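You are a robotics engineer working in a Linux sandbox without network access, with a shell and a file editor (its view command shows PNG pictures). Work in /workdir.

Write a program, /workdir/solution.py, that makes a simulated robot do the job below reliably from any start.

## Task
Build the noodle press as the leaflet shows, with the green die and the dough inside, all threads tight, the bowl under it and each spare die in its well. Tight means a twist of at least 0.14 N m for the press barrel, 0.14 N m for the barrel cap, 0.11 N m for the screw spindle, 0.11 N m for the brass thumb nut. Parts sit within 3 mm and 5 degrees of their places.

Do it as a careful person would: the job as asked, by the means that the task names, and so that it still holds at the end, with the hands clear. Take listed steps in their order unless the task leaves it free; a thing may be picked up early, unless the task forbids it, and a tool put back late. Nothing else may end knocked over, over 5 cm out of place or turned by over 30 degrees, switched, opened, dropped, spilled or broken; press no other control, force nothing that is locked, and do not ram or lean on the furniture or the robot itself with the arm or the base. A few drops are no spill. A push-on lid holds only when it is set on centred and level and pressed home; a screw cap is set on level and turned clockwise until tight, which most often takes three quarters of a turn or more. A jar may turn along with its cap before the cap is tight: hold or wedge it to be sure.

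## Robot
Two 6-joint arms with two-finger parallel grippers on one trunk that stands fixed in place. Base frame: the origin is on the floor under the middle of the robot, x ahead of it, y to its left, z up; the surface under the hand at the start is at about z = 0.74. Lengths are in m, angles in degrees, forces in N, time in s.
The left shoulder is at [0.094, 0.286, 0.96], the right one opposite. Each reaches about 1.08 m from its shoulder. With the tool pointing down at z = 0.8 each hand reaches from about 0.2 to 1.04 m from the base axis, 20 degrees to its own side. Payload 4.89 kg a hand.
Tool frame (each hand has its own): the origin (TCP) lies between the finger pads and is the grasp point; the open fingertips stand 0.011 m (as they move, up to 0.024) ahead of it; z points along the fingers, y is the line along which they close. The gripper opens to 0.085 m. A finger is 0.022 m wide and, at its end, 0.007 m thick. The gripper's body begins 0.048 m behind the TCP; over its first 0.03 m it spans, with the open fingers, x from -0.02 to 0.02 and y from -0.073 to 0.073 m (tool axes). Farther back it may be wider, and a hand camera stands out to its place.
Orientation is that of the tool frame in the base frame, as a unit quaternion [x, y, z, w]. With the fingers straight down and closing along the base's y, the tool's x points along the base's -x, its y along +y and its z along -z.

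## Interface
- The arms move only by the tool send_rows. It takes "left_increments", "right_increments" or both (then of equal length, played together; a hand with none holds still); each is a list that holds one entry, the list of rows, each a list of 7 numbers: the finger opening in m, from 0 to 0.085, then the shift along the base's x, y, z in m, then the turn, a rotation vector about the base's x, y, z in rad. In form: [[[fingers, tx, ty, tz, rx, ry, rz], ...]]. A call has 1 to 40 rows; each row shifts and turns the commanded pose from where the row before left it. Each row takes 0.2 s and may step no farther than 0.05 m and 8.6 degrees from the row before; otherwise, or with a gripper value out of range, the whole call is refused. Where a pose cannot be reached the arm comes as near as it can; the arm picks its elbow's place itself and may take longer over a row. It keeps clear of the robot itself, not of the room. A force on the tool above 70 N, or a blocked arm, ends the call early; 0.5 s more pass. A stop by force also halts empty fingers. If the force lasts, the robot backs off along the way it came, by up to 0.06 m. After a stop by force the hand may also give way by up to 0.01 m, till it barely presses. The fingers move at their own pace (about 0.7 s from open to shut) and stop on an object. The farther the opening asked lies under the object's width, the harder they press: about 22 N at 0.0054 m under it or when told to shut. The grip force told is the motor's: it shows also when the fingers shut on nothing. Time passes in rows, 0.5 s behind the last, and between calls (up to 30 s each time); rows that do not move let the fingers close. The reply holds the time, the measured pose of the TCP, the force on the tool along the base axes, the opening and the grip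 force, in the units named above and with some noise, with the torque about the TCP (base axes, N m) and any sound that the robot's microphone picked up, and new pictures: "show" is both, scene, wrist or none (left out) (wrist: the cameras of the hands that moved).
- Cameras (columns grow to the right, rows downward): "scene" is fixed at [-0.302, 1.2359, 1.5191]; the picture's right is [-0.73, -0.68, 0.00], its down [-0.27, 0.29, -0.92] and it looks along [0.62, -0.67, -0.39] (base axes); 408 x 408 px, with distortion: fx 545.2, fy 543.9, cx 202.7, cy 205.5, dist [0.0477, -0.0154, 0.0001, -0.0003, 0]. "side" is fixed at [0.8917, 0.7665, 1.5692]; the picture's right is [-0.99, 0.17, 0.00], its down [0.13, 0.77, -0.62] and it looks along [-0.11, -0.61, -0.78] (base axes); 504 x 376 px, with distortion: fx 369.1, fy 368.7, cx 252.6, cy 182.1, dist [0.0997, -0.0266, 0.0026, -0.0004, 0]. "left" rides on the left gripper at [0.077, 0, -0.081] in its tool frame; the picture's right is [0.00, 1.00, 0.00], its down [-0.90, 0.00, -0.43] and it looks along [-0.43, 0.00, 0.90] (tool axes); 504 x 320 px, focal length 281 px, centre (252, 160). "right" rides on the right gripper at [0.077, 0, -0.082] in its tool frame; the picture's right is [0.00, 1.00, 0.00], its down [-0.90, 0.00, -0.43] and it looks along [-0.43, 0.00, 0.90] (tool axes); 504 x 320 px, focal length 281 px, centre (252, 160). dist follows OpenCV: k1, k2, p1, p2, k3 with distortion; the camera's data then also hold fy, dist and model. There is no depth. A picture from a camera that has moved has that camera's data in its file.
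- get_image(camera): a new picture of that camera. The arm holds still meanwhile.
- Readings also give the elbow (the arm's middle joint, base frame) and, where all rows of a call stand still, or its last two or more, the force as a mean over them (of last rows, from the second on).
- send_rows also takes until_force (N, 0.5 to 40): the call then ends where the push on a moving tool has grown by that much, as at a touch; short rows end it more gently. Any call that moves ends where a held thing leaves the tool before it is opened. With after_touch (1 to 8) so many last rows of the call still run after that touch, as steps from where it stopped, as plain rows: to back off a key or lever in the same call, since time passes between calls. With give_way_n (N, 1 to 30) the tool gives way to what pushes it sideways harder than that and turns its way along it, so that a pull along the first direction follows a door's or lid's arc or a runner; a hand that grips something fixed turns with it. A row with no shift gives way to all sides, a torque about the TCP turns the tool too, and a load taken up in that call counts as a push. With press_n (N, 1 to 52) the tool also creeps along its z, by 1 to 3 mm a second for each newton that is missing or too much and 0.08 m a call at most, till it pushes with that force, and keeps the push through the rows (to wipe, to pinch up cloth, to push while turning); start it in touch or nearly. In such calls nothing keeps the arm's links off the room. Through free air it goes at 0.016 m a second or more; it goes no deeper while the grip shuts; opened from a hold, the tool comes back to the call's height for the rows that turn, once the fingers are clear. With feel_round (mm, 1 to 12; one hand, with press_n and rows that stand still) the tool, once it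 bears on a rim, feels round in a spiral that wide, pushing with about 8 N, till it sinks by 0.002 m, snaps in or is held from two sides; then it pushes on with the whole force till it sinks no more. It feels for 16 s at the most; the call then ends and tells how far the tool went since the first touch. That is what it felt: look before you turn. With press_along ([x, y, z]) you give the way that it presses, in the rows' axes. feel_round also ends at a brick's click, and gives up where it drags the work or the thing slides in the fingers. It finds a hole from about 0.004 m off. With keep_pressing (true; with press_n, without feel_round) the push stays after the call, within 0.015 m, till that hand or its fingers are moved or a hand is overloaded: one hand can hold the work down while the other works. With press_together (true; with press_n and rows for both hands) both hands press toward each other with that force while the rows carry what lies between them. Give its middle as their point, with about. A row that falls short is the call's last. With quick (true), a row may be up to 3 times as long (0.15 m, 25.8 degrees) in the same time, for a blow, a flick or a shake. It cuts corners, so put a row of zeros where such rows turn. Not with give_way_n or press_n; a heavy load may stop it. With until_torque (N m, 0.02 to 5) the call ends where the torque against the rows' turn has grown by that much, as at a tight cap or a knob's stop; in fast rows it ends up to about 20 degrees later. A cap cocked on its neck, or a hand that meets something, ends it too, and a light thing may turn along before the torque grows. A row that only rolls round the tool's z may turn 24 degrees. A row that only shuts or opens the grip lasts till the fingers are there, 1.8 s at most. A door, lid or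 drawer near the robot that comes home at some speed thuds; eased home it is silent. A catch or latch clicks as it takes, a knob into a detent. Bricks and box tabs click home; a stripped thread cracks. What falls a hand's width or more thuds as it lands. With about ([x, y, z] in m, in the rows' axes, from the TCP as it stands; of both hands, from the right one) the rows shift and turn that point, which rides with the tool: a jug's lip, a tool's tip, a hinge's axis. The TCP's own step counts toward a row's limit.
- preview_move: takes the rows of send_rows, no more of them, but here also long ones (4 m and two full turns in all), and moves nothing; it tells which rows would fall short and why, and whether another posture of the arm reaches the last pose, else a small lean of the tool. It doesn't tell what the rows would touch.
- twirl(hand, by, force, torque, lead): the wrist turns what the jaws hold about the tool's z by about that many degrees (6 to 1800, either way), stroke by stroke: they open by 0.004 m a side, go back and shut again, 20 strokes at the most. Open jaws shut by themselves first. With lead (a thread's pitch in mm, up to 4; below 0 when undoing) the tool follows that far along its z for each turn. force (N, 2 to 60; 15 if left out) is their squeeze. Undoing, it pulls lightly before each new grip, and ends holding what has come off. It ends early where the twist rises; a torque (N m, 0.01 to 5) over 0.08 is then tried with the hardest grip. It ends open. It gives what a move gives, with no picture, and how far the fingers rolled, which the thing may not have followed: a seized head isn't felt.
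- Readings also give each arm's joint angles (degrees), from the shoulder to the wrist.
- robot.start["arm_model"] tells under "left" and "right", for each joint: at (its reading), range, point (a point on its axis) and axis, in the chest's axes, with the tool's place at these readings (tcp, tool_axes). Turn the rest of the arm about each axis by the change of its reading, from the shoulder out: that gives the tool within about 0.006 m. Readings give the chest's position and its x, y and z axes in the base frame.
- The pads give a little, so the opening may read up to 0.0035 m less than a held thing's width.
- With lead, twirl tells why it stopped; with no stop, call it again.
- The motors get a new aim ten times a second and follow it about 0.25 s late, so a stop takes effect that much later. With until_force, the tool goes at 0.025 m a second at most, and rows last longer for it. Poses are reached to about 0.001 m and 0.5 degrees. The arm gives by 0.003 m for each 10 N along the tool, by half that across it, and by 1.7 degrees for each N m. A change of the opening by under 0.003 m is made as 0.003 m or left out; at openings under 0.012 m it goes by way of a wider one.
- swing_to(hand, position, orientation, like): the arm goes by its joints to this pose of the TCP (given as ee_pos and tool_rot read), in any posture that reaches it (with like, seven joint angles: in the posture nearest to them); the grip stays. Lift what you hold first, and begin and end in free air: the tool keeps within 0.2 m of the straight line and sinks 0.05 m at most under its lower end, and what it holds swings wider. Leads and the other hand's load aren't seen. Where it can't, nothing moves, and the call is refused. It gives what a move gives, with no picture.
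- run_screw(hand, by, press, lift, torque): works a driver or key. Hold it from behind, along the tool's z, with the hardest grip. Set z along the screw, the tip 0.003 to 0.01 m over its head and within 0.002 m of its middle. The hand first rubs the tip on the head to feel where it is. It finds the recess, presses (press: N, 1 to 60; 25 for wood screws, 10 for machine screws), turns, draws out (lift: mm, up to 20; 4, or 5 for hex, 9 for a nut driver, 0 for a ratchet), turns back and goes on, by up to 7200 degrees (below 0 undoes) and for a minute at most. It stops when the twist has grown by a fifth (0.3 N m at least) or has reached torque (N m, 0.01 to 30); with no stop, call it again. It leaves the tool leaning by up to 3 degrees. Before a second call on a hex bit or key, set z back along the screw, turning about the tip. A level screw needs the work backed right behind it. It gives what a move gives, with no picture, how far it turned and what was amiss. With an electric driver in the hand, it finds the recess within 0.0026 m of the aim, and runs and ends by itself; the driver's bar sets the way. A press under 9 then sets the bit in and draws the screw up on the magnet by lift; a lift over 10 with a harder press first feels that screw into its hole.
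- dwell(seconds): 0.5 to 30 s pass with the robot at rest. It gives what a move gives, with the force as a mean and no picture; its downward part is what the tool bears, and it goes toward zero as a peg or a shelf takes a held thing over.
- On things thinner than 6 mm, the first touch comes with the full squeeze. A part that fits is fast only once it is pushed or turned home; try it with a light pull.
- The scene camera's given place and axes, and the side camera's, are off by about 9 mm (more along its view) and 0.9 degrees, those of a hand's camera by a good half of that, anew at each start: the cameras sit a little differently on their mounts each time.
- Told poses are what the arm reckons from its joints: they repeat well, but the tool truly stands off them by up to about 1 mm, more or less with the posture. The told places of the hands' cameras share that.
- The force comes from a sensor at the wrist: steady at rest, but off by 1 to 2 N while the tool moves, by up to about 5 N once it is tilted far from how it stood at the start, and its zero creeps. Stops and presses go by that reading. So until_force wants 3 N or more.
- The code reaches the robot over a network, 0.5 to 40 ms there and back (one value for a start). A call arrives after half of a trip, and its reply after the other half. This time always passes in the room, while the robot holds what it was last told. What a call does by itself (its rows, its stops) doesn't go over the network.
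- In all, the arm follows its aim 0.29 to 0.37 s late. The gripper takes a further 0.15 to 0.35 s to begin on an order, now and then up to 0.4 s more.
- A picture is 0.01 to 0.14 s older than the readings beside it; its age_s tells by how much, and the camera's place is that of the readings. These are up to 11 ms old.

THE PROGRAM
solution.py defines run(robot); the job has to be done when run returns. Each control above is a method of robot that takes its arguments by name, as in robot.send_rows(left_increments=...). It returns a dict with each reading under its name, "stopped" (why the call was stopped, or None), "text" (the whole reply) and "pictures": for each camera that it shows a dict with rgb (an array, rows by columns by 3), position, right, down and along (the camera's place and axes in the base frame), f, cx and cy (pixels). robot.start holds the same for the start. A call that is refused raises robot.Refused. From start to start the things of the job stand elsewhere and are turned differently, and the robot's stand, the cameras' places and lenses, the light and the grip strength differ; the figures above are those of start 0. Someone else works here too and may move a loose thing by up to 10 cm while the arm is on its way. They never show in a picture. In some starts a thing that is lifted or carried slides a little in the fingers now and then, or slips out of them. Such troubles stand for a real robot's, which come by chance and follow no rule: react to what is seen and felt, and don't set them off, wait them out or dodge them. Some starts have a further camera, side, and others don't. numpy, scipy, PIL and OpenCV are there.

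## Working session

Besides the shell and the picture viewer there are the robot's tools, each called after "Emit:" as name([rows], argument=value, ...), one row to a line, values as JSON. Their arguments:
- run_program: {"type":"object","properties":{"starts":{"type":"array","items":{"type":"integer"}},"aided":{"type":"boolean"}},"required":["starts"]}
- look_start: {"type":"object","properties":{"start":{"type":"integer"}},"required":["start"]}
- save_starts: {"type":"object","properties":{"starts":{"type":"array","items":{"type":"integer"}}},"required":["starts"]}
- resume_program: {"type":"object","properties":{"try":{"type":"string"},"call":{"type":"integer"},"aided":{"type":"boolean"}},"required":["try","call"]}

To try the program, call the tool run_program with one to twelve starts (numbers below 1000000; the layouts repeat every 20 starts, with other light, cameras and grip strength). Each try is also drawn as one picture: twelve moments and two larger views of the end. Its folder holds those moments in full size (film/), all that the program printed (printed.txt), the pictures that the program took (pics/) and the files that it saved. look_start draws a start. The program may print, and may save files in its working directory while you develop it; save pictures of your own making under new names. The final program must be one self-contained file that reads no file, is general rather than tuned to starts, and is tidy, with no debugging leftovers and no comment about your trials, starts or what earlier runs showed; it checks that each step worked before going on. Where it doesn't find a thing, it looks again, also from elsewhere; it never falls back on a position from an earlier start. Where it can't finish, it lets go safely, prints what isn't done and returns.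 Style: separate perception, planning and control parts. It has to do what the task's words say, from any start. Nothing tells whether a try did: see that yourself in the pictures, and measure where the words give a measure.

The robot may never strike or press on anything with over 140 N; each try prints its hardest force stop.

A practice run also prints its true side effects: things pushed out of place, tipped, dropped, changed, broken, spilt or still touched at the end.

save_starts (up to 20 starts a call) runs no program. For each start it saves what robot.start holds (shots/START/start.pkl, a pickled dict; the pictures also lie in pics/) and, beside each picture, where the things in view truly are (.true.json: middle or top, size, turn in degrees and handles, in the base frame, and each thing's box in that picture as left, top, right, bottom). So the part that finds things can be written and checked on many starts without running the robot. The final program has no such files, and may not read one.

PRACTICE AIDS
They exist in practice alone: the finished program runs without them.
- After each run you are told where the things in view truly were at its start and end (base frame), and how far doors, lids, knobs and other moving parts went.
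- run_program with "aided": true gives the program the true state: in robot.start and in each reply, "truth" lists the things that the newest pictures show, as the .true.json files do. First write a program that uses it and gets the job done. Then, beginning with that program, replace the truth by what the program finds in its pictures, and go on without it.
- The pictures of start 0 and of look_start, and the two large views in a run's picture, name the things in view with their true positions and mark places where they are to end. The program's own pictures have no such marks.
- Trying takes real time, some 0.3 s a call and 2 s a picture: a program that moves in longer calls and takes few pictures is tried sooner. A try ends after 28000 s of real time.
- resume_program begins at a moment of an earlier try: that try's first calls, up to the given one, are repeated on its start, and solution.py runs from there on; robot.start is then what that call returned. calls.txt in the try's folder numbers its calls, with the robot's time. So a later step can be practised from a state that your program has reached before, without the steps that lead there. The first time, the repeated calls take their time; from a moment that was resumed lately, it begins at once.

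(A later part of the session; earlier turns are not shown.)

```bash
cd /workdir && cat src/50_kinematics.py src/55_room.py src/60_plan.py
```

```text
# ----------------------------------------------------------------------------
# Planning: what an arm can reach
# ----------------------------------------------------------------------------
class Kinematics:
    """Closed-form inverse kinematics of one arm, elbow up, from the model that the robot gives."""
    STRAIGHTEST_ELBOW = 9.0
    ROLL_LIMIT = 168.0

    def __init__(self, model, chest):
        points = np.array(model['point']) + chest
        self.base = np.array([*points[0, :2], points[1, 2]])
        across = unit(model['axis'][1])
        in_plane = points - np.outer(points @ across, across)
        self.upper_arm = np.linalg.norm(in_plane[3] - in_plane[1])
        self.forearm = np.linalg.norm(in_plane[4] - in_plane[3])
        self.wrist = abs((points[6] - points[4]) @ unit(model['axis'][5]))
        self.hand = abs((np.array(model['tcp']) + chest - points[5]) @ unit(model['axis'][6]))
        self.offset = (points[6] - self.base) @ across
        self.ranges = np.array(model['range'])

    def solve(self, tools):
        """For tool poses (n, 4, 4): whether each is reached, the last joint's roll, and the arm's skeleton."""
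        fingers = tools[:, :3, 2]
        wrist = tools[:, :3, 3] - self.hand * fingers
        spoke = (wrist - self.base)[:, :2]
        span = np.maximum(np.linalg.norm(spoke, axis=1), abs(self.offset) + 0.01)
        azimuth = np.arctan2(spoke[:, 1], spoke[:, 0]) - np.arcsin(self.offset / span)
        outward = np.c_[np.cos(azimuth), np.sin(azimuth), np.zeros(len(tools))]
        across = np.cross(UP, outward)
        link = unit(np.cross(fingers, across))
        knuckle = wrist - self.wrist * link
        reach, rise = np.sum((knuckle - self.base) * outward, axis=1), knuckle[:, 2] - self.base[2]
        a, b = self.upper_arm, self.forearm
        bend = np.arccos(np.clip((reach ** 2 + rise ** 2 - a * a - b * b) / (2 * a * b), -1, 1))
        shoulder = np.arctan2(reach, rise) - np.arctan2(b * np.sin(bend), a + b * np.cos(bend))
        pitch = np.degrees(shoulder + bend - np.arctan2(np.sum(link * outward, axis=1), link[:, 2])) + 90
        roll = np.degrees(np.arctan2(np.sum(tools[:, :3, 1] * -link, axis=1), np.sum(tools[:, :3, 0] * -link, axis=1)))
        reached = ((np.degrees(bend) > self.STRAIGHTEST_ELBOW) & (np.degrees(bend) < self.ranges[3, 1] - 6)
                   & (pitch > self.ranges[4, 0] + 8) & (pitch < self.ranges[4, 1] - 8) & (reach > 0.08)
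                   & (np.abs(roll) < self.ROLL_LIMIT) & (np.abs(np.sum(fingers * across, axis=1)) < 0.9))
        elbow = self.base + a * (np.sin(shoulder)[:, None] * outward + np.cos(shoulder)[:, None] * UP)
        side = np.sign(self.offset) * across
        skeleton = [elbow, knuckle - self.offset * across - 0.015 * side, knuckle + 0.015 * side,
                    wrist + 0.015 * link, wrist + 0.13 * fingers]
        return reached, roll, np.stack(skeleton, axis=1)

    def reaches(self, *tools):
        return bool(self.solve(np.array(tools))[0].all())

    def roll(self, tool):
        return float(self.solve(tool[None])[1][0])

    def outward(self, point):
        """The bearing of the arm's plane when the tool stands upright at point."""
        spoke = (point - self.base)[:2]
        return bearing(spoke) - np.degrees(np.arcsin(self.offset / max(np.linalg.norm(spoke), 0.2)))


# ----------------------------------------------------------------------------
# Planning: the room round a hand, and routes through it
# ----------------------------------------------------------------------------
FAR = 0.05
HAND_BOXES = [((-20, -73, -78), (20, 73, -56)), ((-38, -38, -140), (38, 38, -80)),
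              ((30, -19, -118), (99, 19, -84)), ((-58, -22, -123), (-33, 22, -82))]
ARM_RADIUS = 0.06


@lru_cache(maxsize=None)
def hand_surface(opening):
    """Points on the hand, in the tool frame, and the extra room that each of them needs."""
    groups = []
    for index, (depth, outline) in enumerate(finger_pieces(opening)):
        spacing, extra = (4.0, 0.0) if index < 2 else (10.0, 2.0)
        corners = np.array(outline)
        border = np.vstack([np.linspace(a, b, int(np.linalg.norm(b - a) / spacing) + 1, endpoint=False)
                            for a, b in zip(corners, np.roll(corners, 1, axis=0))])
        points = [(x, side * y, z) for x in steps(depth, 1.9 * spacing) for y, z in border for side in (-1, 1)]
        groups.append((np.array(points), extra))
    for low, high in HAND_BOXES:
        points = lattice(*(np.linspace(a, b, int((b - a) / 18) + 2) for a, b in zip(low, high)))
        groups.append((points[(np.isclose(points, low) | np.isclose(points, high)).any(axis=1)], 4.0))
    return (np.vstack([points for points, _ in groups]) * MM,
            np.concatenate([np.full(len(points), extra) for points, extra in groups]) * MM)


@dataclass
class Load:
    """A thing between the fingers."""
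    thing: Thing
    in_hand: np.ndarray     # its pose in the tool frame
    imprint: Imprint = None
    was_lying: bool = False
    slid: bool = False
    refusals: int = 0       # how often putting it down has failed

    def surface(self):
        points = self.thing.shape.corners
        return apply(self.in_hand, points[::len(points) // 150 + 1])


def posture_of(tool, kinematics):
    """A tool pose as position, swing of the fingers from straight down, and yaw within the wrist's range."""
    swing = unit(np.cross(-UP, tool[:3, 2])) * np.radians(angle_between(-UP, tool[:3, 2]))
    yaw, outward = bearing(-Rotation.from_rotvec(-swing).apply(tool[:3, 0])), kinematics.outward(tool[:3, 3])
    return np.r_[tool[:3, 3], swing, outward + wrap(yaw - outward)]


def sweep(first, last, stride):
    """Tool poses from one posture to another, at most stride and 8 degrees apart, easing in and out."""
    change = last - first
    strides = max(np.linalg.norm(change[:3]) / stride, (np.degrees(np.linalg.norm(change[3:6])) + abs(change[6])) / 8)
    speeds = np.ones(int(strides) + 3 if strides > 0.3 else 1)
    speeds[[0, -1]] = 0.5
    postures = first + np.outer(np.cumsum(speeds) / speeds.sum(), change)
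    return [pose(p[:3], Rotation.from_rotvec(p[3:6]).as_matrix() @ tool_axes(p[6])) for p in postures]


class Workspace:
    """Tells how near one arm comes to the things of the scene, and finds it a clear way."""
    CEILING = 0.40

    def __init__(self, side, kinematics, scene):
        self.side, self.kinematics, self.scene = side, kinematics, scene
        self.sign = 1 if side == 'left' else -1

    def distances(self, points, without=()):
        """How far the points are from the table and the things, counted up to FAR beyond an arm's radius."""
        distances = np.minimum(points[..., 2] - self.scene.table, FAR + ARM_RADIUS)
        low, high = points.reshape(-1, 3).min(axis=0), points.reshape(-1, 3).max(axis=0)
        for thing, place in self.scene.places.items():
            middle, reach = thing.middle(place), thing.shape.radius + FAR + ARM_RADIUS
            if thing not in without and np.linalg.norm(np.clip(middle, low, high) - middle) < reach:
                near = np.linalg.norm(points - middle, axis=-1) < thing.shape.radius + distances
                distances[near] = np.minimum(distances[near], thing.shape.distance(apply(inverse(place), points[near])))
        return distances

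    def reached(self, tools):
        return self.kinematics.solve(tools)[0] & (self.sign * tools[:, 1, 3] > -0.3)

    def gaps(self, tools, opening, without=(), load=None):
        """For each tool pose, the free room at points all over the hand, the arm and the load."""
        points, extra = hand_surface(round(opening, 3))
        if load:
            carried = load.surface()
            points, extra = np.vstack([points, carried]), np.r_[extra, np.zeros(len(carried))]
            without = (*without, load.thing)
        joints = self.kinematics.solve(tools)[2]
        limbs = np.concatenate([joints[:, :-1] + f * np.diff(joints, axis=1) for f in np.linspace(0.2, 1, 5)], axis=1)
        cloud = np.concatenate([points @ tools[:, :3, :3].transpose(0, 2, 1) + tools[:, None, :3, 3], limbs], axis=1)
        return np.minimum(self.distances(cloud, without) - np.r_[extra, np.full(limbs.shape[1], ARM_RADIUS)], FAR)

    def room(self, tools, opening, without=(), load=None):
        """The least gap over some tool poses; negative where one of them is out of reach."""
        tools = np.array(tools)
        return float(self.gaps(tools, opening, without, load).min()) if self.reached(tools).all() else -1.0

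    def line(self, start, goal, stride):
        return sweep(posture_of(start, self.kinematics), posture_of(goal, self.kinematics), stride)

    def lifted(self, tool, height):
        """The pose at that height over this one, drawn toward the shoulder as far as the reach demands."""
        inward = unit((self.kinematics.base - tool[:3, 3]) * [1, 1, 0])
        poses = np.array([shifted(tool, max(height - tool[2, 3], 0) * UP + pull * inward)
                          for pull in np.arange(0, 0.2, 0.015)])
        return poses[self.reached(poses).argmax()]

    def cruising_height(self, start, goal, load):
        """The TCP's height at which the hand passes over all that stands near its way, but for the leaflet."""
        way = np.linspace(start[:2, 3], goal[:2, 3], 12)
        tops = [apply(place, thing.shape.corners)[:, 2].max() for thing, place in self.scene.places.items()
                if thing is not LEAFLET and not (load and thing is load.thing)
                and np.linalg.norm(way - thing.middle(place)[:2], axis=1).min() < thing.shape.radius + 0.15]
        hanging = [0.025] + [-(load.surface() @ tool[2, :3]).min() for tool in (start, goal) if load]
        return max([self.scene.table + 0.04, *tops]) + 0.025 + max(hanging)

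    def route(self, start, goal, opening, load=None):
        """Tool poses that lead up, across and down to the goal clear of everything, or None."""
        stride = 0.03 if load else 0.045
        ends = [float(self.gaps(tool[None], opening, load=load).min()) for tool in (start, goal)]
        lowest = min(start[2, 3], goal[2, 3])
        cruise = max(self.cruising_height(start, goal, load), lowest)
        heights = [cruise, *np.arange(cruise + 0.03, self.scene.table + self.CEILING, 0.03),
                   *np.arange(cruise - 0.02, lowest - 0.02, -0.02)]
        for margin, height in itertools.product((0.022, 0.012, 0.004), heights):
            over_start, over_goal = self.lifted(start, height), self.lifted(goal, height)
            legs = [(start, over_start, min(ends[0] - 2 * MM, margin)), (over_start, over_goal, margin),
                    (over_goal, goal, min(ends[1] - 2 * MM, margin))]
            if all(self.passable(a, b, opening, load, needed) for a, b, needed in legs):
                return [tool for a, b, _ in legs if not np.allclose(a, b) for tool in self.line(a, b, stride)]
        return None

    def passable(self, start, goal, opening, load, needed):
        tools = np.array(self.line(start, goal, 0.012))
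        return np.allclose(start, goal) or (
            self.reached(tools).all() and np.abs(np.diff(self.kinematics.solve(tools)[1])).max(initial=0) < 40
            and self.gaps(tools, opening, load=load).min() >= needed)

    def hover(self, tool, opening):
        """The pose on the fingers' line of approach from which the camera has a good view of their goal."""
        poses = [shifted(tool, -distance * tool[:3, 2]) for distance in np.arange(0.02, 0.061, 0.005)]
        clear = list(itertools.takewhile(lambda p: self.room([p], opening) > 1.5 * MM, poses))
        return (clear or poses[:1])[-1]

    def vantage(self, point, distance, opening, load=None, yaw=0.0):
        """A tool pose from which the camera looks at a point as steeply as it can, or None."""
        for steep, turned in itertools.product((0, 12, 25, 40), (0, 45, -45, 90, -90, 135, -135)):
            axes = tool_axes(self.kinematics.outward(point) + wrap(yaw + turned), steep - 25.5)
            tool = pose(point - axes @ (CAMERA_AT + distance * CAMERA_ALONG), axes)
            if self.room([tool], opening, load=load) > 0.025:
                return tool
        return None


# ----------------------------------------------------------------------------
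# Planning: how to take a thing and by which legs to bring it to its berth
# ----------------------------------------------------------------------------
PUSH_OPENING = 0.06


@dataclass(eq=False)
class Grip:
    tool: np.ndarray        # the tool's pose in the thing's frame
    width: float
    ajar: float             # the opening with which the fingers come and go
    cost: float = 0.0


def grip_at(tips, axes, width, cost=0.0, slack=12 * MM):
    """The grip that brings the middle between the fingertips' ends to the point tips."""
    return Grip(pose(np.array(tips) - fingertip_reach(width) * axes[:, 2], axes), width, width + slack, cost)


@lru_cache(maxsize=None)
def grips_of(thing):
    """The ways to hold a thing, the best first. The first is the one from straight above."""
    if thing is BOWL:
        return [grip_at((0, -52 * MM, 28 * MM), turn('x', 9.5) @ turn('y', lean) @ tool_axes(yaw), thing.width,
                        abs(lean) / 30, slack=16 * MM) for lean in (0, 15, -15, 30, -30) for yaw in (0, 180)]
    grips = [grip_at(thing.tips * UP, tool_axes(45 if thing is WHEEL else 0), thing.width, slack=11 * MM)]
    for (width, height), lean, depth in itertools.product(thing.waists, (15, 28, 42, 52, 65, 90, 115, 132), (10, 6, 3)):
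        for axes in (tool_axes(0, lean), tool_axes(0, -lean)):
            cost = 0.5 + min(lean, 52) / 50 + lean / 400 + (10 - depth) / 8
            grips.append(grip_at((height * UP + depth * axes[:, 2]) * MM, axes, width * MM, cost))
    return sorted(grips, key=lambda grip: grip.cost)


@dataclass(eq=False)
class Berth:
    """A place to which a thing can be brought, with its way there from free air."""
    way: list               # poses in the support's frame
    support: Thing = None   # what it rests on, if not the table
    from_above: bool = False

    def poses(self, scene):
        return [scene.places[self.support] @ place for place in self.way] if self.support else self.way


@dataclass
class Stance:
    """One arm's hold on a thing at one place. The spin turns the hold about the thing's axis."""
    space: Workspace
    grip: Grip
    spin: float
    cost: float

    def tool(self, place, in_hand=None):
        return place @ pose(rotation=turn('z', self.spin)) @ (self.grip.tool if in_hand is None else inverse(in_hand))


@dataclass
class Leg:
    pick: Stance
    berth: Berth


def backed(tool, distance):
    return shifted(tool, -distance * tool[:3, 2])


def table_berth(place):
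    return Berth([raised(place, 0.025), place])


HOLDER_BERTH = Berth([pose(40 * MM * UP), pose(5 * MM * UP)], HOLDER)


class Planner:
    """Chooses arm and grip for a thing and, where no single leg will do, a place to put it down in between."""
    STEEPEST_LEAN = 68

    def __init__(self, scene, spaces):
        self.scene, self.spaces = scene, spaces

    def stance(self, space, thing, grip, way, in_hand=None, now=None):
        """The best spin for a hand that holds the thing all along a way and lets go at its end, or None."""
        spins = np.arange(0, 360, thing.period or 15)
        holds = np.array([Stance(space, grip, spin, 0).tool(np.eye(4), in_hand) for spin in spins])
        tools = way[-1] @ holds
        beyond = pose(2 * MM * unit((way[-1][:3, 3] - space.kinematics.base) * [1, 1, 0]))
        phases = ([(place @ holds, grip.width) for place in reversed(way)]
                  + [(tools @ pose(-distance * UP), grip.ajar) for distance in (0, 0.01, 0.022)])
        fit = -tools[:, 2, 2] > np.cos(np.radians(self.STEEPEST_LEAN))
        costs = (np.abs(space.kinematics.solve(tools)[1]) / 150) ** 4 + 1.5 * (1 + tools[:, 2, 2])
        if now is not None:
            costs += 0.3 * (np.linalg.norm(tools[:, :3, :3] - now[:3, :3], axis=(1, 2)) > 0.18)
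        for poses, _ in phases:
            if fit.any():
                fit &= space.reached(poses) & space.reached(beyond @ poses)
        for poses, opening in phases:
            if fit.any():
                gaps = space.gaps(poses[fit], opening, (thing,))
                costs[fit] += (np.clip(1 - gaps / 0.014, 0, 1) ** 3).sum(axis=1) / 25
                fit[fit] = gaps.min(axis=1) > 0.8 * MM
        if not fit.any() or self.in_own_way(thing, grip):
            return None
        best = np.flatnonzero(fit)[costs[fit].argmin()]
        stretch = np.linalg.norm((tools[best, :3, 3] - space.kinematics.base)[:2])
        return Stance(space, grip, float(spins[best]), float(costs[best] + stretch))

    @staticmethod
    @lru_cache(maxsize=None)
    def in_own_way(thing, grip):
        """Whether the open hand would touch the very thing that it comes for."""
        points = hand_surface(round(grip.ajar, 3))[0]
        return min(thing.shape.distance(apply(backed(grip.tool, d), points)).min() for d in (0, 0.01, 0.02)) < 0

    def picks(self, thing, place, grips):
        """For each grip and arm that can take the thing at this place, the stance."""
        for grip, space in itertools.product(grips, self.spaces):
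            stance = self.stance(space, thing, grip, [raised(place, 0.02), place])
            if stance:
                yield stance

    def best_leg(self, thing, picks, berths):
        best, least = None, np.inf
        for (rank, berth), pick in itertools.product(enumerate(berths), picks):
            cost = pick.cost + pick.grip.cost + 0.4 * rank
            if cost < least and (not berth.from_above or pick.grip is grips_of(thing)[0]):
                drop = self.stance(pick.space, thing, pick.grip, berth.poses(self.scene))
                if drop and cost + drop.cost < least:
                    best, least = Leg(pick, berth), cost + drop.cost
        return best

    def direct_leg(self, thing, place, berths):
        grips = grips_of(thing)[:1] if berths[0].from_above else grips_of(thing)
        return self.best_leg(thing, list(self.picks(thing, place, grips)), berths)

    def free_spots(self, thing, near):
        """Points of the table with room for the thing and a hand, apart from each other, the handiest first."""
        spots = lattice(np.arange(0.40, 0.84, 0.02), steps(0.46, 0.02), [self.scene.table])
        room = np.full(len(spots), 0.1)
        for other, place in self.scene.places.items():
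            for height in (0.004, 0.015, 0.03) if other is not thing else ():
                room = np.minimum(room, other.shape.distance(apply(inverse(place), spots + height * UP)))
        cells = np.round((spots[:, :2] - MAP_CORNER) / MAP_CELL).astype(int)
        inland = cv2.distanceTransform(self.scene.top, cv2.DIST_L2, 3)[cells[:, 1], cells[:, 0]] * MAP_CELL
        costs = np.linalg.norm(spots - near, axis=1) + np.abs(spots[:, 0] - 0.6) - 5 * room
        chosen = []
        for spot in (spots[i] for i in np.argsort(costs) if room[i] > thing.shape.radius + 0.015 and inland[i] > 0.1):
            if all(np.linalg.norm(spot - other) > 0.09 for other in chosen):
                chosen.append(spot)
        return chosen[:8]

    def upright_stops(self, thing, near):
        if thing is SPINDLE:
            return [HOLDER_BERTH] if HOLDER in self.scene.places else []
        yaws = (0, 30, 60) if thing.period else (0,)
        return [table_berth(pose(spot, turn('z', yaw))) for spot in self.free_spots(thing, near) for yaw in yaws]

    def lying_stops(self, thing, near):
        return [table_berth(shifted(resting_pose(thing, 'lying', yaw), spot))
                for spot in (self.free_spots(thing, near) if thing.lying else ()) for yaw in (180, 135, 225, 90, 270)]

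    def next_leg(self, thing, berths):
        """The first leg of the shortest chain that ends in one of the berths, or None."""
        place = self.scene.places[thing]
        leg = self.direct_leg(thing, place, berths)
        if leg:
            return leg
        picks = sorted(self.picks(thing, place, grips_of(thing)), key=lambda pick: pick.cost + pick.grip.cost)
        uprights = [stop for stop in self.upright_stops(thing, place[:3, 3])
                    if self.direct_leg(thing, stop.poses(self.scene)[-1], berths)]
        for stop in uprights:
            leg = self.best_leg(thing, picks, [stop])
            if leg:
                return leg
        for stop in self.lying_stops(thing, place[:3, 3]) if uprights else ():
            leg = self.best_leg(thing, picks, [stop])
            if leg and self.direct_leg(thing, stop.way[-1], uprights[:2]):
                return leg
        return None

    def stop_for(self, space, load, grip, near):
        """A berth in which a thing that is in hand can be put down as it was found, or None."""
        uprights, lyings = self.upright_stops(load.thing, near), self.lying_stops(load.thing, near)
        stops = [stop for stop in (lyings + uprights if load.was_lying else uprights + lyings)
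                 if self.stance(space, load.thing, grip, stop.poses(self.scene), load.in_hand)]
        return stops[3 * load.refusals % len(stops)] if stops else None

    def bowl_push(self, spaces):
        """An arm and its tool poses for pushing the bowl against the pins with both fingers, or None."""
        start = apply(inverse(self.scene.places[STAND]), self.scene.places[BOWL][:3, 3])[1] / MM - 10
        leans = sorted(itertools.product(steps(24, 6), repeat=2), key=lambda pair: np.abs(pair).sum())
        for (first, last), space, yaw in itertools.product(leans, spaces, (90, 270)):
            tools = []
            for y, lean in np.linspace((start, first), (5, last), int((5 - start) / 1.5) + 1):
                axes = turn('x', lean) @ tool_axes(yaw)
                touch = self.scene.on_stand((COLLAR_AT[0], y - 56), 63)
                tools.append(touch @ backed(pose(rotation=axes), fingertip_reach(PUSH_OPENING) - 15 * MM))
            if space.room([raised(tools[0], 0.03), *tools[::3], tools[-1]], PUSH_OPENING, (BOWL,)) > 1.5 * MM:
                return space, tools
        return None
```

```bash
cd /workdir && cat src/20_shapes.py src/30_view.py
```

```text
# ----------------------------------------------------------------------------
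# Shapes: solids and their visible edges, given in millimetres
# ----------------------------------------------------------------------------
def ray_span(starts, end, low, high):
    """The fractions of the way from each start to end at which a ray enters and leaves a box."""
    way = np.where(np.abs(end - starts) < 1e-9, 1e-9, end - starts)
    near, far = (low - starts) / way, (high - starts) / way
    enter = np.maximum(np.minimum(near, far).max(axis=1), 1.5 * MM / np.linalg.norm(way, axis=1))
    return enter, np.minimum(np.maximum(near, far).min(axis=1), 1.0)


class Turned:
    """A solid of revolution about an upright axis; its profile is a polygon of (radius, height)."""
    CELL = 0.25 * MM
    BORDER = 80

    def __init__(self, profile, at=(0, 0)):
        self.profile = np.array(profile, float) * MM
        self.at = np.array([*at, 0.0]) * MM
        radius, top = self.profile.max(axis=0)
        self.low = self.at + [-radius, -radius, self.profile[:, 1].min()]
        self.high = self.at + [radius, radius, top]
        cells = np.round(self.profile / self.CELL).astype(np.int32) + [0, self.BORDER]
        section = np.zeros(cells.max(0)[::-1] + self.BORDER, np.uint8)
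        cv2.fillPoly(section, [cells], 1)
        outside, inside = (cv2.distanceTransform(mask, cv2.DIST_L2, 5) for mask in (1 - section, section))
        self.field = (outside - inside) * self.CELL

    def distance(self, points):
        points = points - self.at
        column = np.hypot(points[..., 0], points[..., 1]) / self.CELL
        row = points[..., 2] / self.CELL + self.BORDER
        near_column = np.minimum(np.round(column), self.field.shape[1] - 1).astype(int)
        near_row = np.clip(np.round(row), 0, self.field.shape[0] - 1).astype(int)
        beyond = np.maximum(np.hypot(column - near_column, row - near_row) - 1, 0)
        return self.field[near_row, near_column] + beyond * self.CELL

    def hides(self, points, eye):
        enter, leave = ray_span(points, eye, self.low, self.high)
        hidden = enter < leave
        if hidden.any():
            fractions = np.linspace(enter[hidden], leave[hidden], 40)[..., None]
            hidden[hidden] = (self.distance(points[hidden] + fractions * (eye - points[hidden])) < 0).any(axis=0)
        return hidden

    def hulls(self):
        """Point sets whose convex hulls together cover the solid's outline."""
        circle = np.array([heading(a) for a in range(0, 360, 15)])
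        rings = [self.at + radius * circle + height * UP for radius, height in self.profile]
        pairs = zip(rings, rings[1:], self.profile[:, 1], self.profile[1:, 1])
        return [np.vstack([lower, upper]) for lower, upper, z0, z1 in pairs if z1 > z0]


class Block:
    """A box between two corners, in a frame that may be turned."""

    def __init__(self, low, high, rotation=None):
        self.low, self.high = np.array(low, float) * MM, np.array(high, float) * MM
        self.rotation = np.eye(3) if rotation is None else rotation

    def distance(self, points):
        beyond = np.abs(points @ self.rotation - (self.low + self.high) / 2) - (self.high - self.low) / 2
        return np.linalg.norm(np.maximum(beyond, 0), axis=-1) + np.minimum(beyond.max(axis=-1), 0)

    def hides(self, points, eye):
        enter, leave = ray_span(points @ self.rotation, eye @ self.rotation, self.low, self.high)
        return enter < leave

    def hulls(self):
        return [np.array(list(itertools.product(*zip(self.low, self.high)))) @ self.rotation.T]


class Circle:
    """A level circular edge."""

    def __init__(self, radius, height, weight=1.0, at=(0, 0)):
        self.weight = weight
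        angles = np.linspace(0, 2 * np.pi, int(np.clip(radius * 3.5, 28, 110)), endpoint=False)
        outward = np.c_[np.cos(angles), np.sin(angles), np.zeros_like(angles)]
        self.points = (outward * radius + [*at, height]) * MM
        self.tangents = np.cross(UP, outward)

    def sample(self, eye):
        return self.points, self.tangents


class Brow(Circle):
    """A rounded rim, which shows an edge only on its far side."""

    def sample(self, eye):
        far = self.points[:, :2] @ unit(eye[:2]) < 0
        return self.points[far], self.tangents[far]


class Line:
    """A straight edge."""

    def __init__(self, start, end, weight=1.0):
        self.weight = weight
        start, end = np.array(start, float), np.array(end, float)
        count = int(np.clip(np.linalg.norm(end - start) / 1.8, 5, 36))
        self.points = (start + np.outer((np.arange(count) + 0.7) / (count + 0.4), end - start)) * MM
        self.tangents = np.tile(unit(end - start), (count, 1))

    def sample(self, eye):
        return self.points, self.tangents


class Flank:
    """The two outlines of a cylinder or cone about z, between two (radius, height) pairs."""

    def __init__(self, lower, upper, weight=1.0):
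        self.weight = weight
        self.lower, self.upper = np.array(lower, float) * MM, np.array(upper, float) * MM
        count = int(np.clip((upper[1] - lower[1]) / 1.6, 4, 30))
        self.stations = self.lower + np.outer((np.arange(count) + 0.5) / count, self.upper - self.lower)

    def sample(self, eye):
        slope = (self.upper[0] - self.lower[0]) / (self.upper[1] - self.lower[1])
        cosine = (self.lower[0] + slope * (eye[2] - self.lower[1])) / max(np.hypot(eye[0], eye[1]), 1e-6)
        if abs(cosine) > 0.9:
            return np.zeros((0, 3)), np.zeros((0, 3))
        points, tangents = [], []
        for side in (-1, 1):
            outward = heading(bearing(eye) + side * np.degrees(np.arccos(cosine)))
            points.append(np.outer(self.stations[:, 0], outward) + np.outer(self.stations[:, 1], UP))
            tangents.append(np.tile(unit(slope * outward + UP), (len(self.stations), 1)))
        return np.vstack(points), np.vstack(tangents)


def rectangle(low, high, height, weight=1.0, corner=0.0):
    """The four edges of a level rectangle, without its rounded corners."""
    (x0, y0), (x1, y1) = low, high
    return ([Line((x0 + corner, y, height), (x1 - corner, y, height), weight) for y in (y0, y1)]
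            + [Line((x, y0 + corner, height), (x, y1 - corner, height), weight) for x in (x0, x1)])


class Shape:
    """Solids, which take up room and hide what lies behind them, and the edges that show in a picture."""

    def __init__(self, solids, edges=()):
        self.solids, self.edges = solids, edges
        self.hulls = [hull for solid in solids for hull in solid.hulls()]
        self.corners = np.vstack(self.hulls)
        self.middle = (self.corners.min(0) + self.corners.max(0)) / 2
        self.radius = np.linalg.norm(self.corners - self.middle, axis=1).max()

    @cached_property
    def filling(self):
        """A lattice of points inside the solids."""
        low, high = self.corners.min(0), self.corners.max(0)
        spacing = max(1.5 * MM, self.radius / 28)
        points = lattice(*(np.arange(a + 0.5 * MM, b, spacing) for a, b in zip(low, high)))
        return points[self.distance(points) < 0]

    def distance(self, points):
        return np.min([solid.distance(points) for solid in self.solids], axis=0)

    def hides(self, points, eye):
        return np.any([solid.hides(points, eye) for solid in self.solids], axis=0)

    def visible_edges(self, eye):
        """Points, tangents and weights of the edges as seen from eye, all in the shape's frame."""
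        samples = [edge.sample(eye) for edge in self.edges]
        points, tangents = (np.vstack(column) for column in zip(*samples))
        weights = np.concatenate([np.full(len(s[0]), edge.weight) for s, edge in zip(samples, self.edges)])
        seen = ~self.hides(points + 0.4 * MM * UP, eye)
        seen[~seen] = ~self.hides(points[~seen] + 0.7 * MM * unit(points[~seen] * [1, 1, 0]), eye)
        return points[seen], tangents[seen], weights[seen]


# ----------------------------------------------------------------------------
# Perception: pictures of the hands' cameras
# ----------------------------------------------------------------------------
# Hues are (log red/green, log green/blue), counted from the hue of the table top.
HUES = {'wood': [(0.0, 0.0), (0.03, 0.08), (-0.03, -0.08), (0.07, 0.02)],
        'pale': [(-0.17, -0.32), (-0.11, -0.22), (-0.22, -0.45)],
        'brass': [(0.02, 0.28), (0.08, 0.5), (0.17, 0.7), (-0.08, 0.3)],
        'orange': [(0.35, 0.2), (0.45, 0.45), (0.6, 0.7)],
        'brown': [(0.2, -0.1), (0.25, 0.1), (0.14, -0.2)],
        'red': [(0.5, -0.25), (0.75, -0.25), (1.0, -0.2)],
        'green': [(-0.75, 0.1), (-0.5, 0.05)],
        'mint': [(-0.55, -0.15), (-0.42, -0.2)],
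        'blue': [(-0.75, -0.92), (-0.5, -0.8)]}


def paint(mask, polygon):
    hull = cv2.convexHull(np.round(np.clip(polygon, -3000, 3000) * 4).astype(np.int32))
    cv2.fillConvexPoly(mask, hull, 1, shift=2)


def grown(mask, pixels):
    return cv2.dilate(mask, cv2.getStructuringElement(cv2.MORPH_ELLIPSE, (2 * pixels + 1,) * 2))


class Camera:
    """A hand's camera: how it really sits on its mount, and the hue in which it shows the table."""

    def __init__(self):
        self.mount = np.eye(4)
        self.calibrated = False
        self.wood = np.zeros(2)

    def learn_wood(self, views):
        hues = np.vstack([view.hues[::4, ::4][view.image[::4, ::4, 1] > 60] for view in views])
        self.wood = np.median(hues[(hues[:, 0] > 0.04) & (hues[:, 0] < 0.4) & (hues[:, 1] > 0.18)], axis=0)


class View:
    """One picture, with the place of the camera that took it."""
    DIRECTIONS = 8

    def __init__(self, picture, camera, tool, opening):
        axes = np.column_stack([picture['right'], picture['down'], picture['along']])
        self.told = pose(picture['position'], Rotation.from_matrix(axes).as_matrix())
        self.focal, self.centre = picture['f'], np.array([picture['cx'], picture['cy']]) - 0.5
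        self.image = cv2.GaussianBlur(picture['rgb'].astype(np.float32), (0, 0), 0.6)
        self.size = np.array(self.image.shape[1::-1])
        self.camera, self.tool, self.opening = camera, tool, opening
        self.finger_masks = {}

    @property
    def pose(self):
        return self.told @ self.camera.mount

    @property
    def eye(self):
        return self.pose[:3, 3]

    def pixels(self, local):
        return local[..., :2] / np.maximum(local[..., 2:], 0.01) * self.focal + self.centre

    def project(self, points):
        return self.pixels(apply(inverse(self.pose), points))

    def normals(self, points, tangents):
        along = unit(self.project(points + 0.1 * MM * tangents) - self.project(points))
        return along[:, ::-1] * [-1, 1]

    def silhouette(self, hulls, place):
        mask = np.zeros(self.image.shape[:2], np.uint8)
        for hull in hulls:
            local = apply(inverse(self.pose) @ place, hull)
            if (local[:, 2] > 0.01).sum() > 2:
                paint(mask, self.pixels(local))
        return mask

    @property
    def free(self):
        """The pixels that neither the fingers nor the picture's border spoil."""
        margin = 3 if self.camera.calibrated else 16
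        if margin not in self.finger_masks:
            mask = 1 - grown(self.silhouette(finger_hulls(self.opening), self.tool), margin)
            mask[:2], mask[-2:], mask[:, :2], mask[:, -2:] = 0, 0, 0, 0
            self.finger_masks[margin] = mask
        return self.finger_masks[margin]

    def cells(self, pixels):
        column, row = np.moveaxis(np.clip(np.round(pixels), 0, self.size - 1).astype(int), -1, 0)
        return row, column

    def shows(self, points):
        return self.free[self.cells(self.project(points))] > 0

    @cached_property
    def steepness(self):
        """For every pixel, the cosine of the angle between its ray and straight down."""
        rays = (lattice(*map(np.arange, self.size[::-1]))[:, ::-1] - self.centre) / self.focal
        downward = unit(np.c_[rays, np.ones(len(rays))]) @ self.told[:3, :3].T @ -UP
        return downward.reshape(self.size[::-1]).astype(np.float32)

    @cached_property
    def hues(self):
        logs = np.log(self.image + 6)
        return logs[..., :2] - logs[..., 1:]

    @cached_property
    def shares(self):
        """For each colour, how well every pixel fits it, from 0 to 255."""
        hues = self.hues - self.camera.wood.astype(np.float32)
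        misfits = np.array([np.min([np.hypot(hues[..., 0] - u, 0.8 * (hues[..., 1] - v)) for u, v in samples], axis=0)
                            for samples in HUES.values()])
        odds = np.exp((misfits.min(axis=0) - misfits) / 0.025)
        shares = dict(zip(HUES, (255 * odds / odds.sum(axis=0)).astype(np.uint8)))
        brightness = self.image.sum(axis=2)
        darkness = 1 - brightness / (cv2.medianBlur((brightness / 3).astype(np.uint8), 31) * 3.0 + 1)
        shares['dark'] = (255 * np.clip((darkness - 0.35) / 0.2, 0, 1)).astype(np.uint8)
        return shares

    def share(self, colours):
        return sum(self.shares[colour] for colour in colours).astype(np.float32) / 255

    @cached_property
    def edge_maps(self):
        """For each direction of an edge's normal, how clearly such an edge passes by every pixel."""
        dx, dy = (cv2.Sobel(self.image, cv2.CV_32F, *order, ksize=3) / 8 for order in ((1, 0), (0, 1)))
        angles = np.arange(self.DIRECTIONS) * np.pi / self.DIRECTIONS
        slopes = np.array([np.linalg.norm(dx * np.float32(np.cos(a)) + dy * np.float32(np.sin(a)), axis=2)
                           for a in angles])
        across = np.maximum(slopes - 1.2 * np.roll(slopes, self.DIRECTIONS // 2, axis=0), 0)
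        return np.array([cv2.GaussianBlur(255 * layer / (layer + 8), (0, 0), 0.8) * self.free
                         for layer in across]).astype(np.uint8)


class Imprint:
    """The edges of a held thing as the hand's camera showed them when the fingers had shut on it."""
    REACH = 40

    def __init__(self, view, thing, place):
        self.rows, self.columns = np.nonzero(grown(view.silhouette(thing.shape.hulls, place), 2) & view.free)
        self.pattern = self.sample(view, 0)

    def sample(self, view, shift):
        edges = view.edge_maps[:, np.clip(self.rows + shift, 0, view.size[1] - 1), self.columns].ravel()
        return unit(edges - edges.mean())

    def slide(self, view):
        """By how many pixels the thing has slid since then, or None where the picture no longer shows it."""
        likeness = [self.pattern @ self.sample(view, shift) for shift in range(-self.REACH, self.REACH + 1)]
        return abs(int(np.argmax(likeness)) - self.REACH) if max(likeness) > 0.28 else None
```

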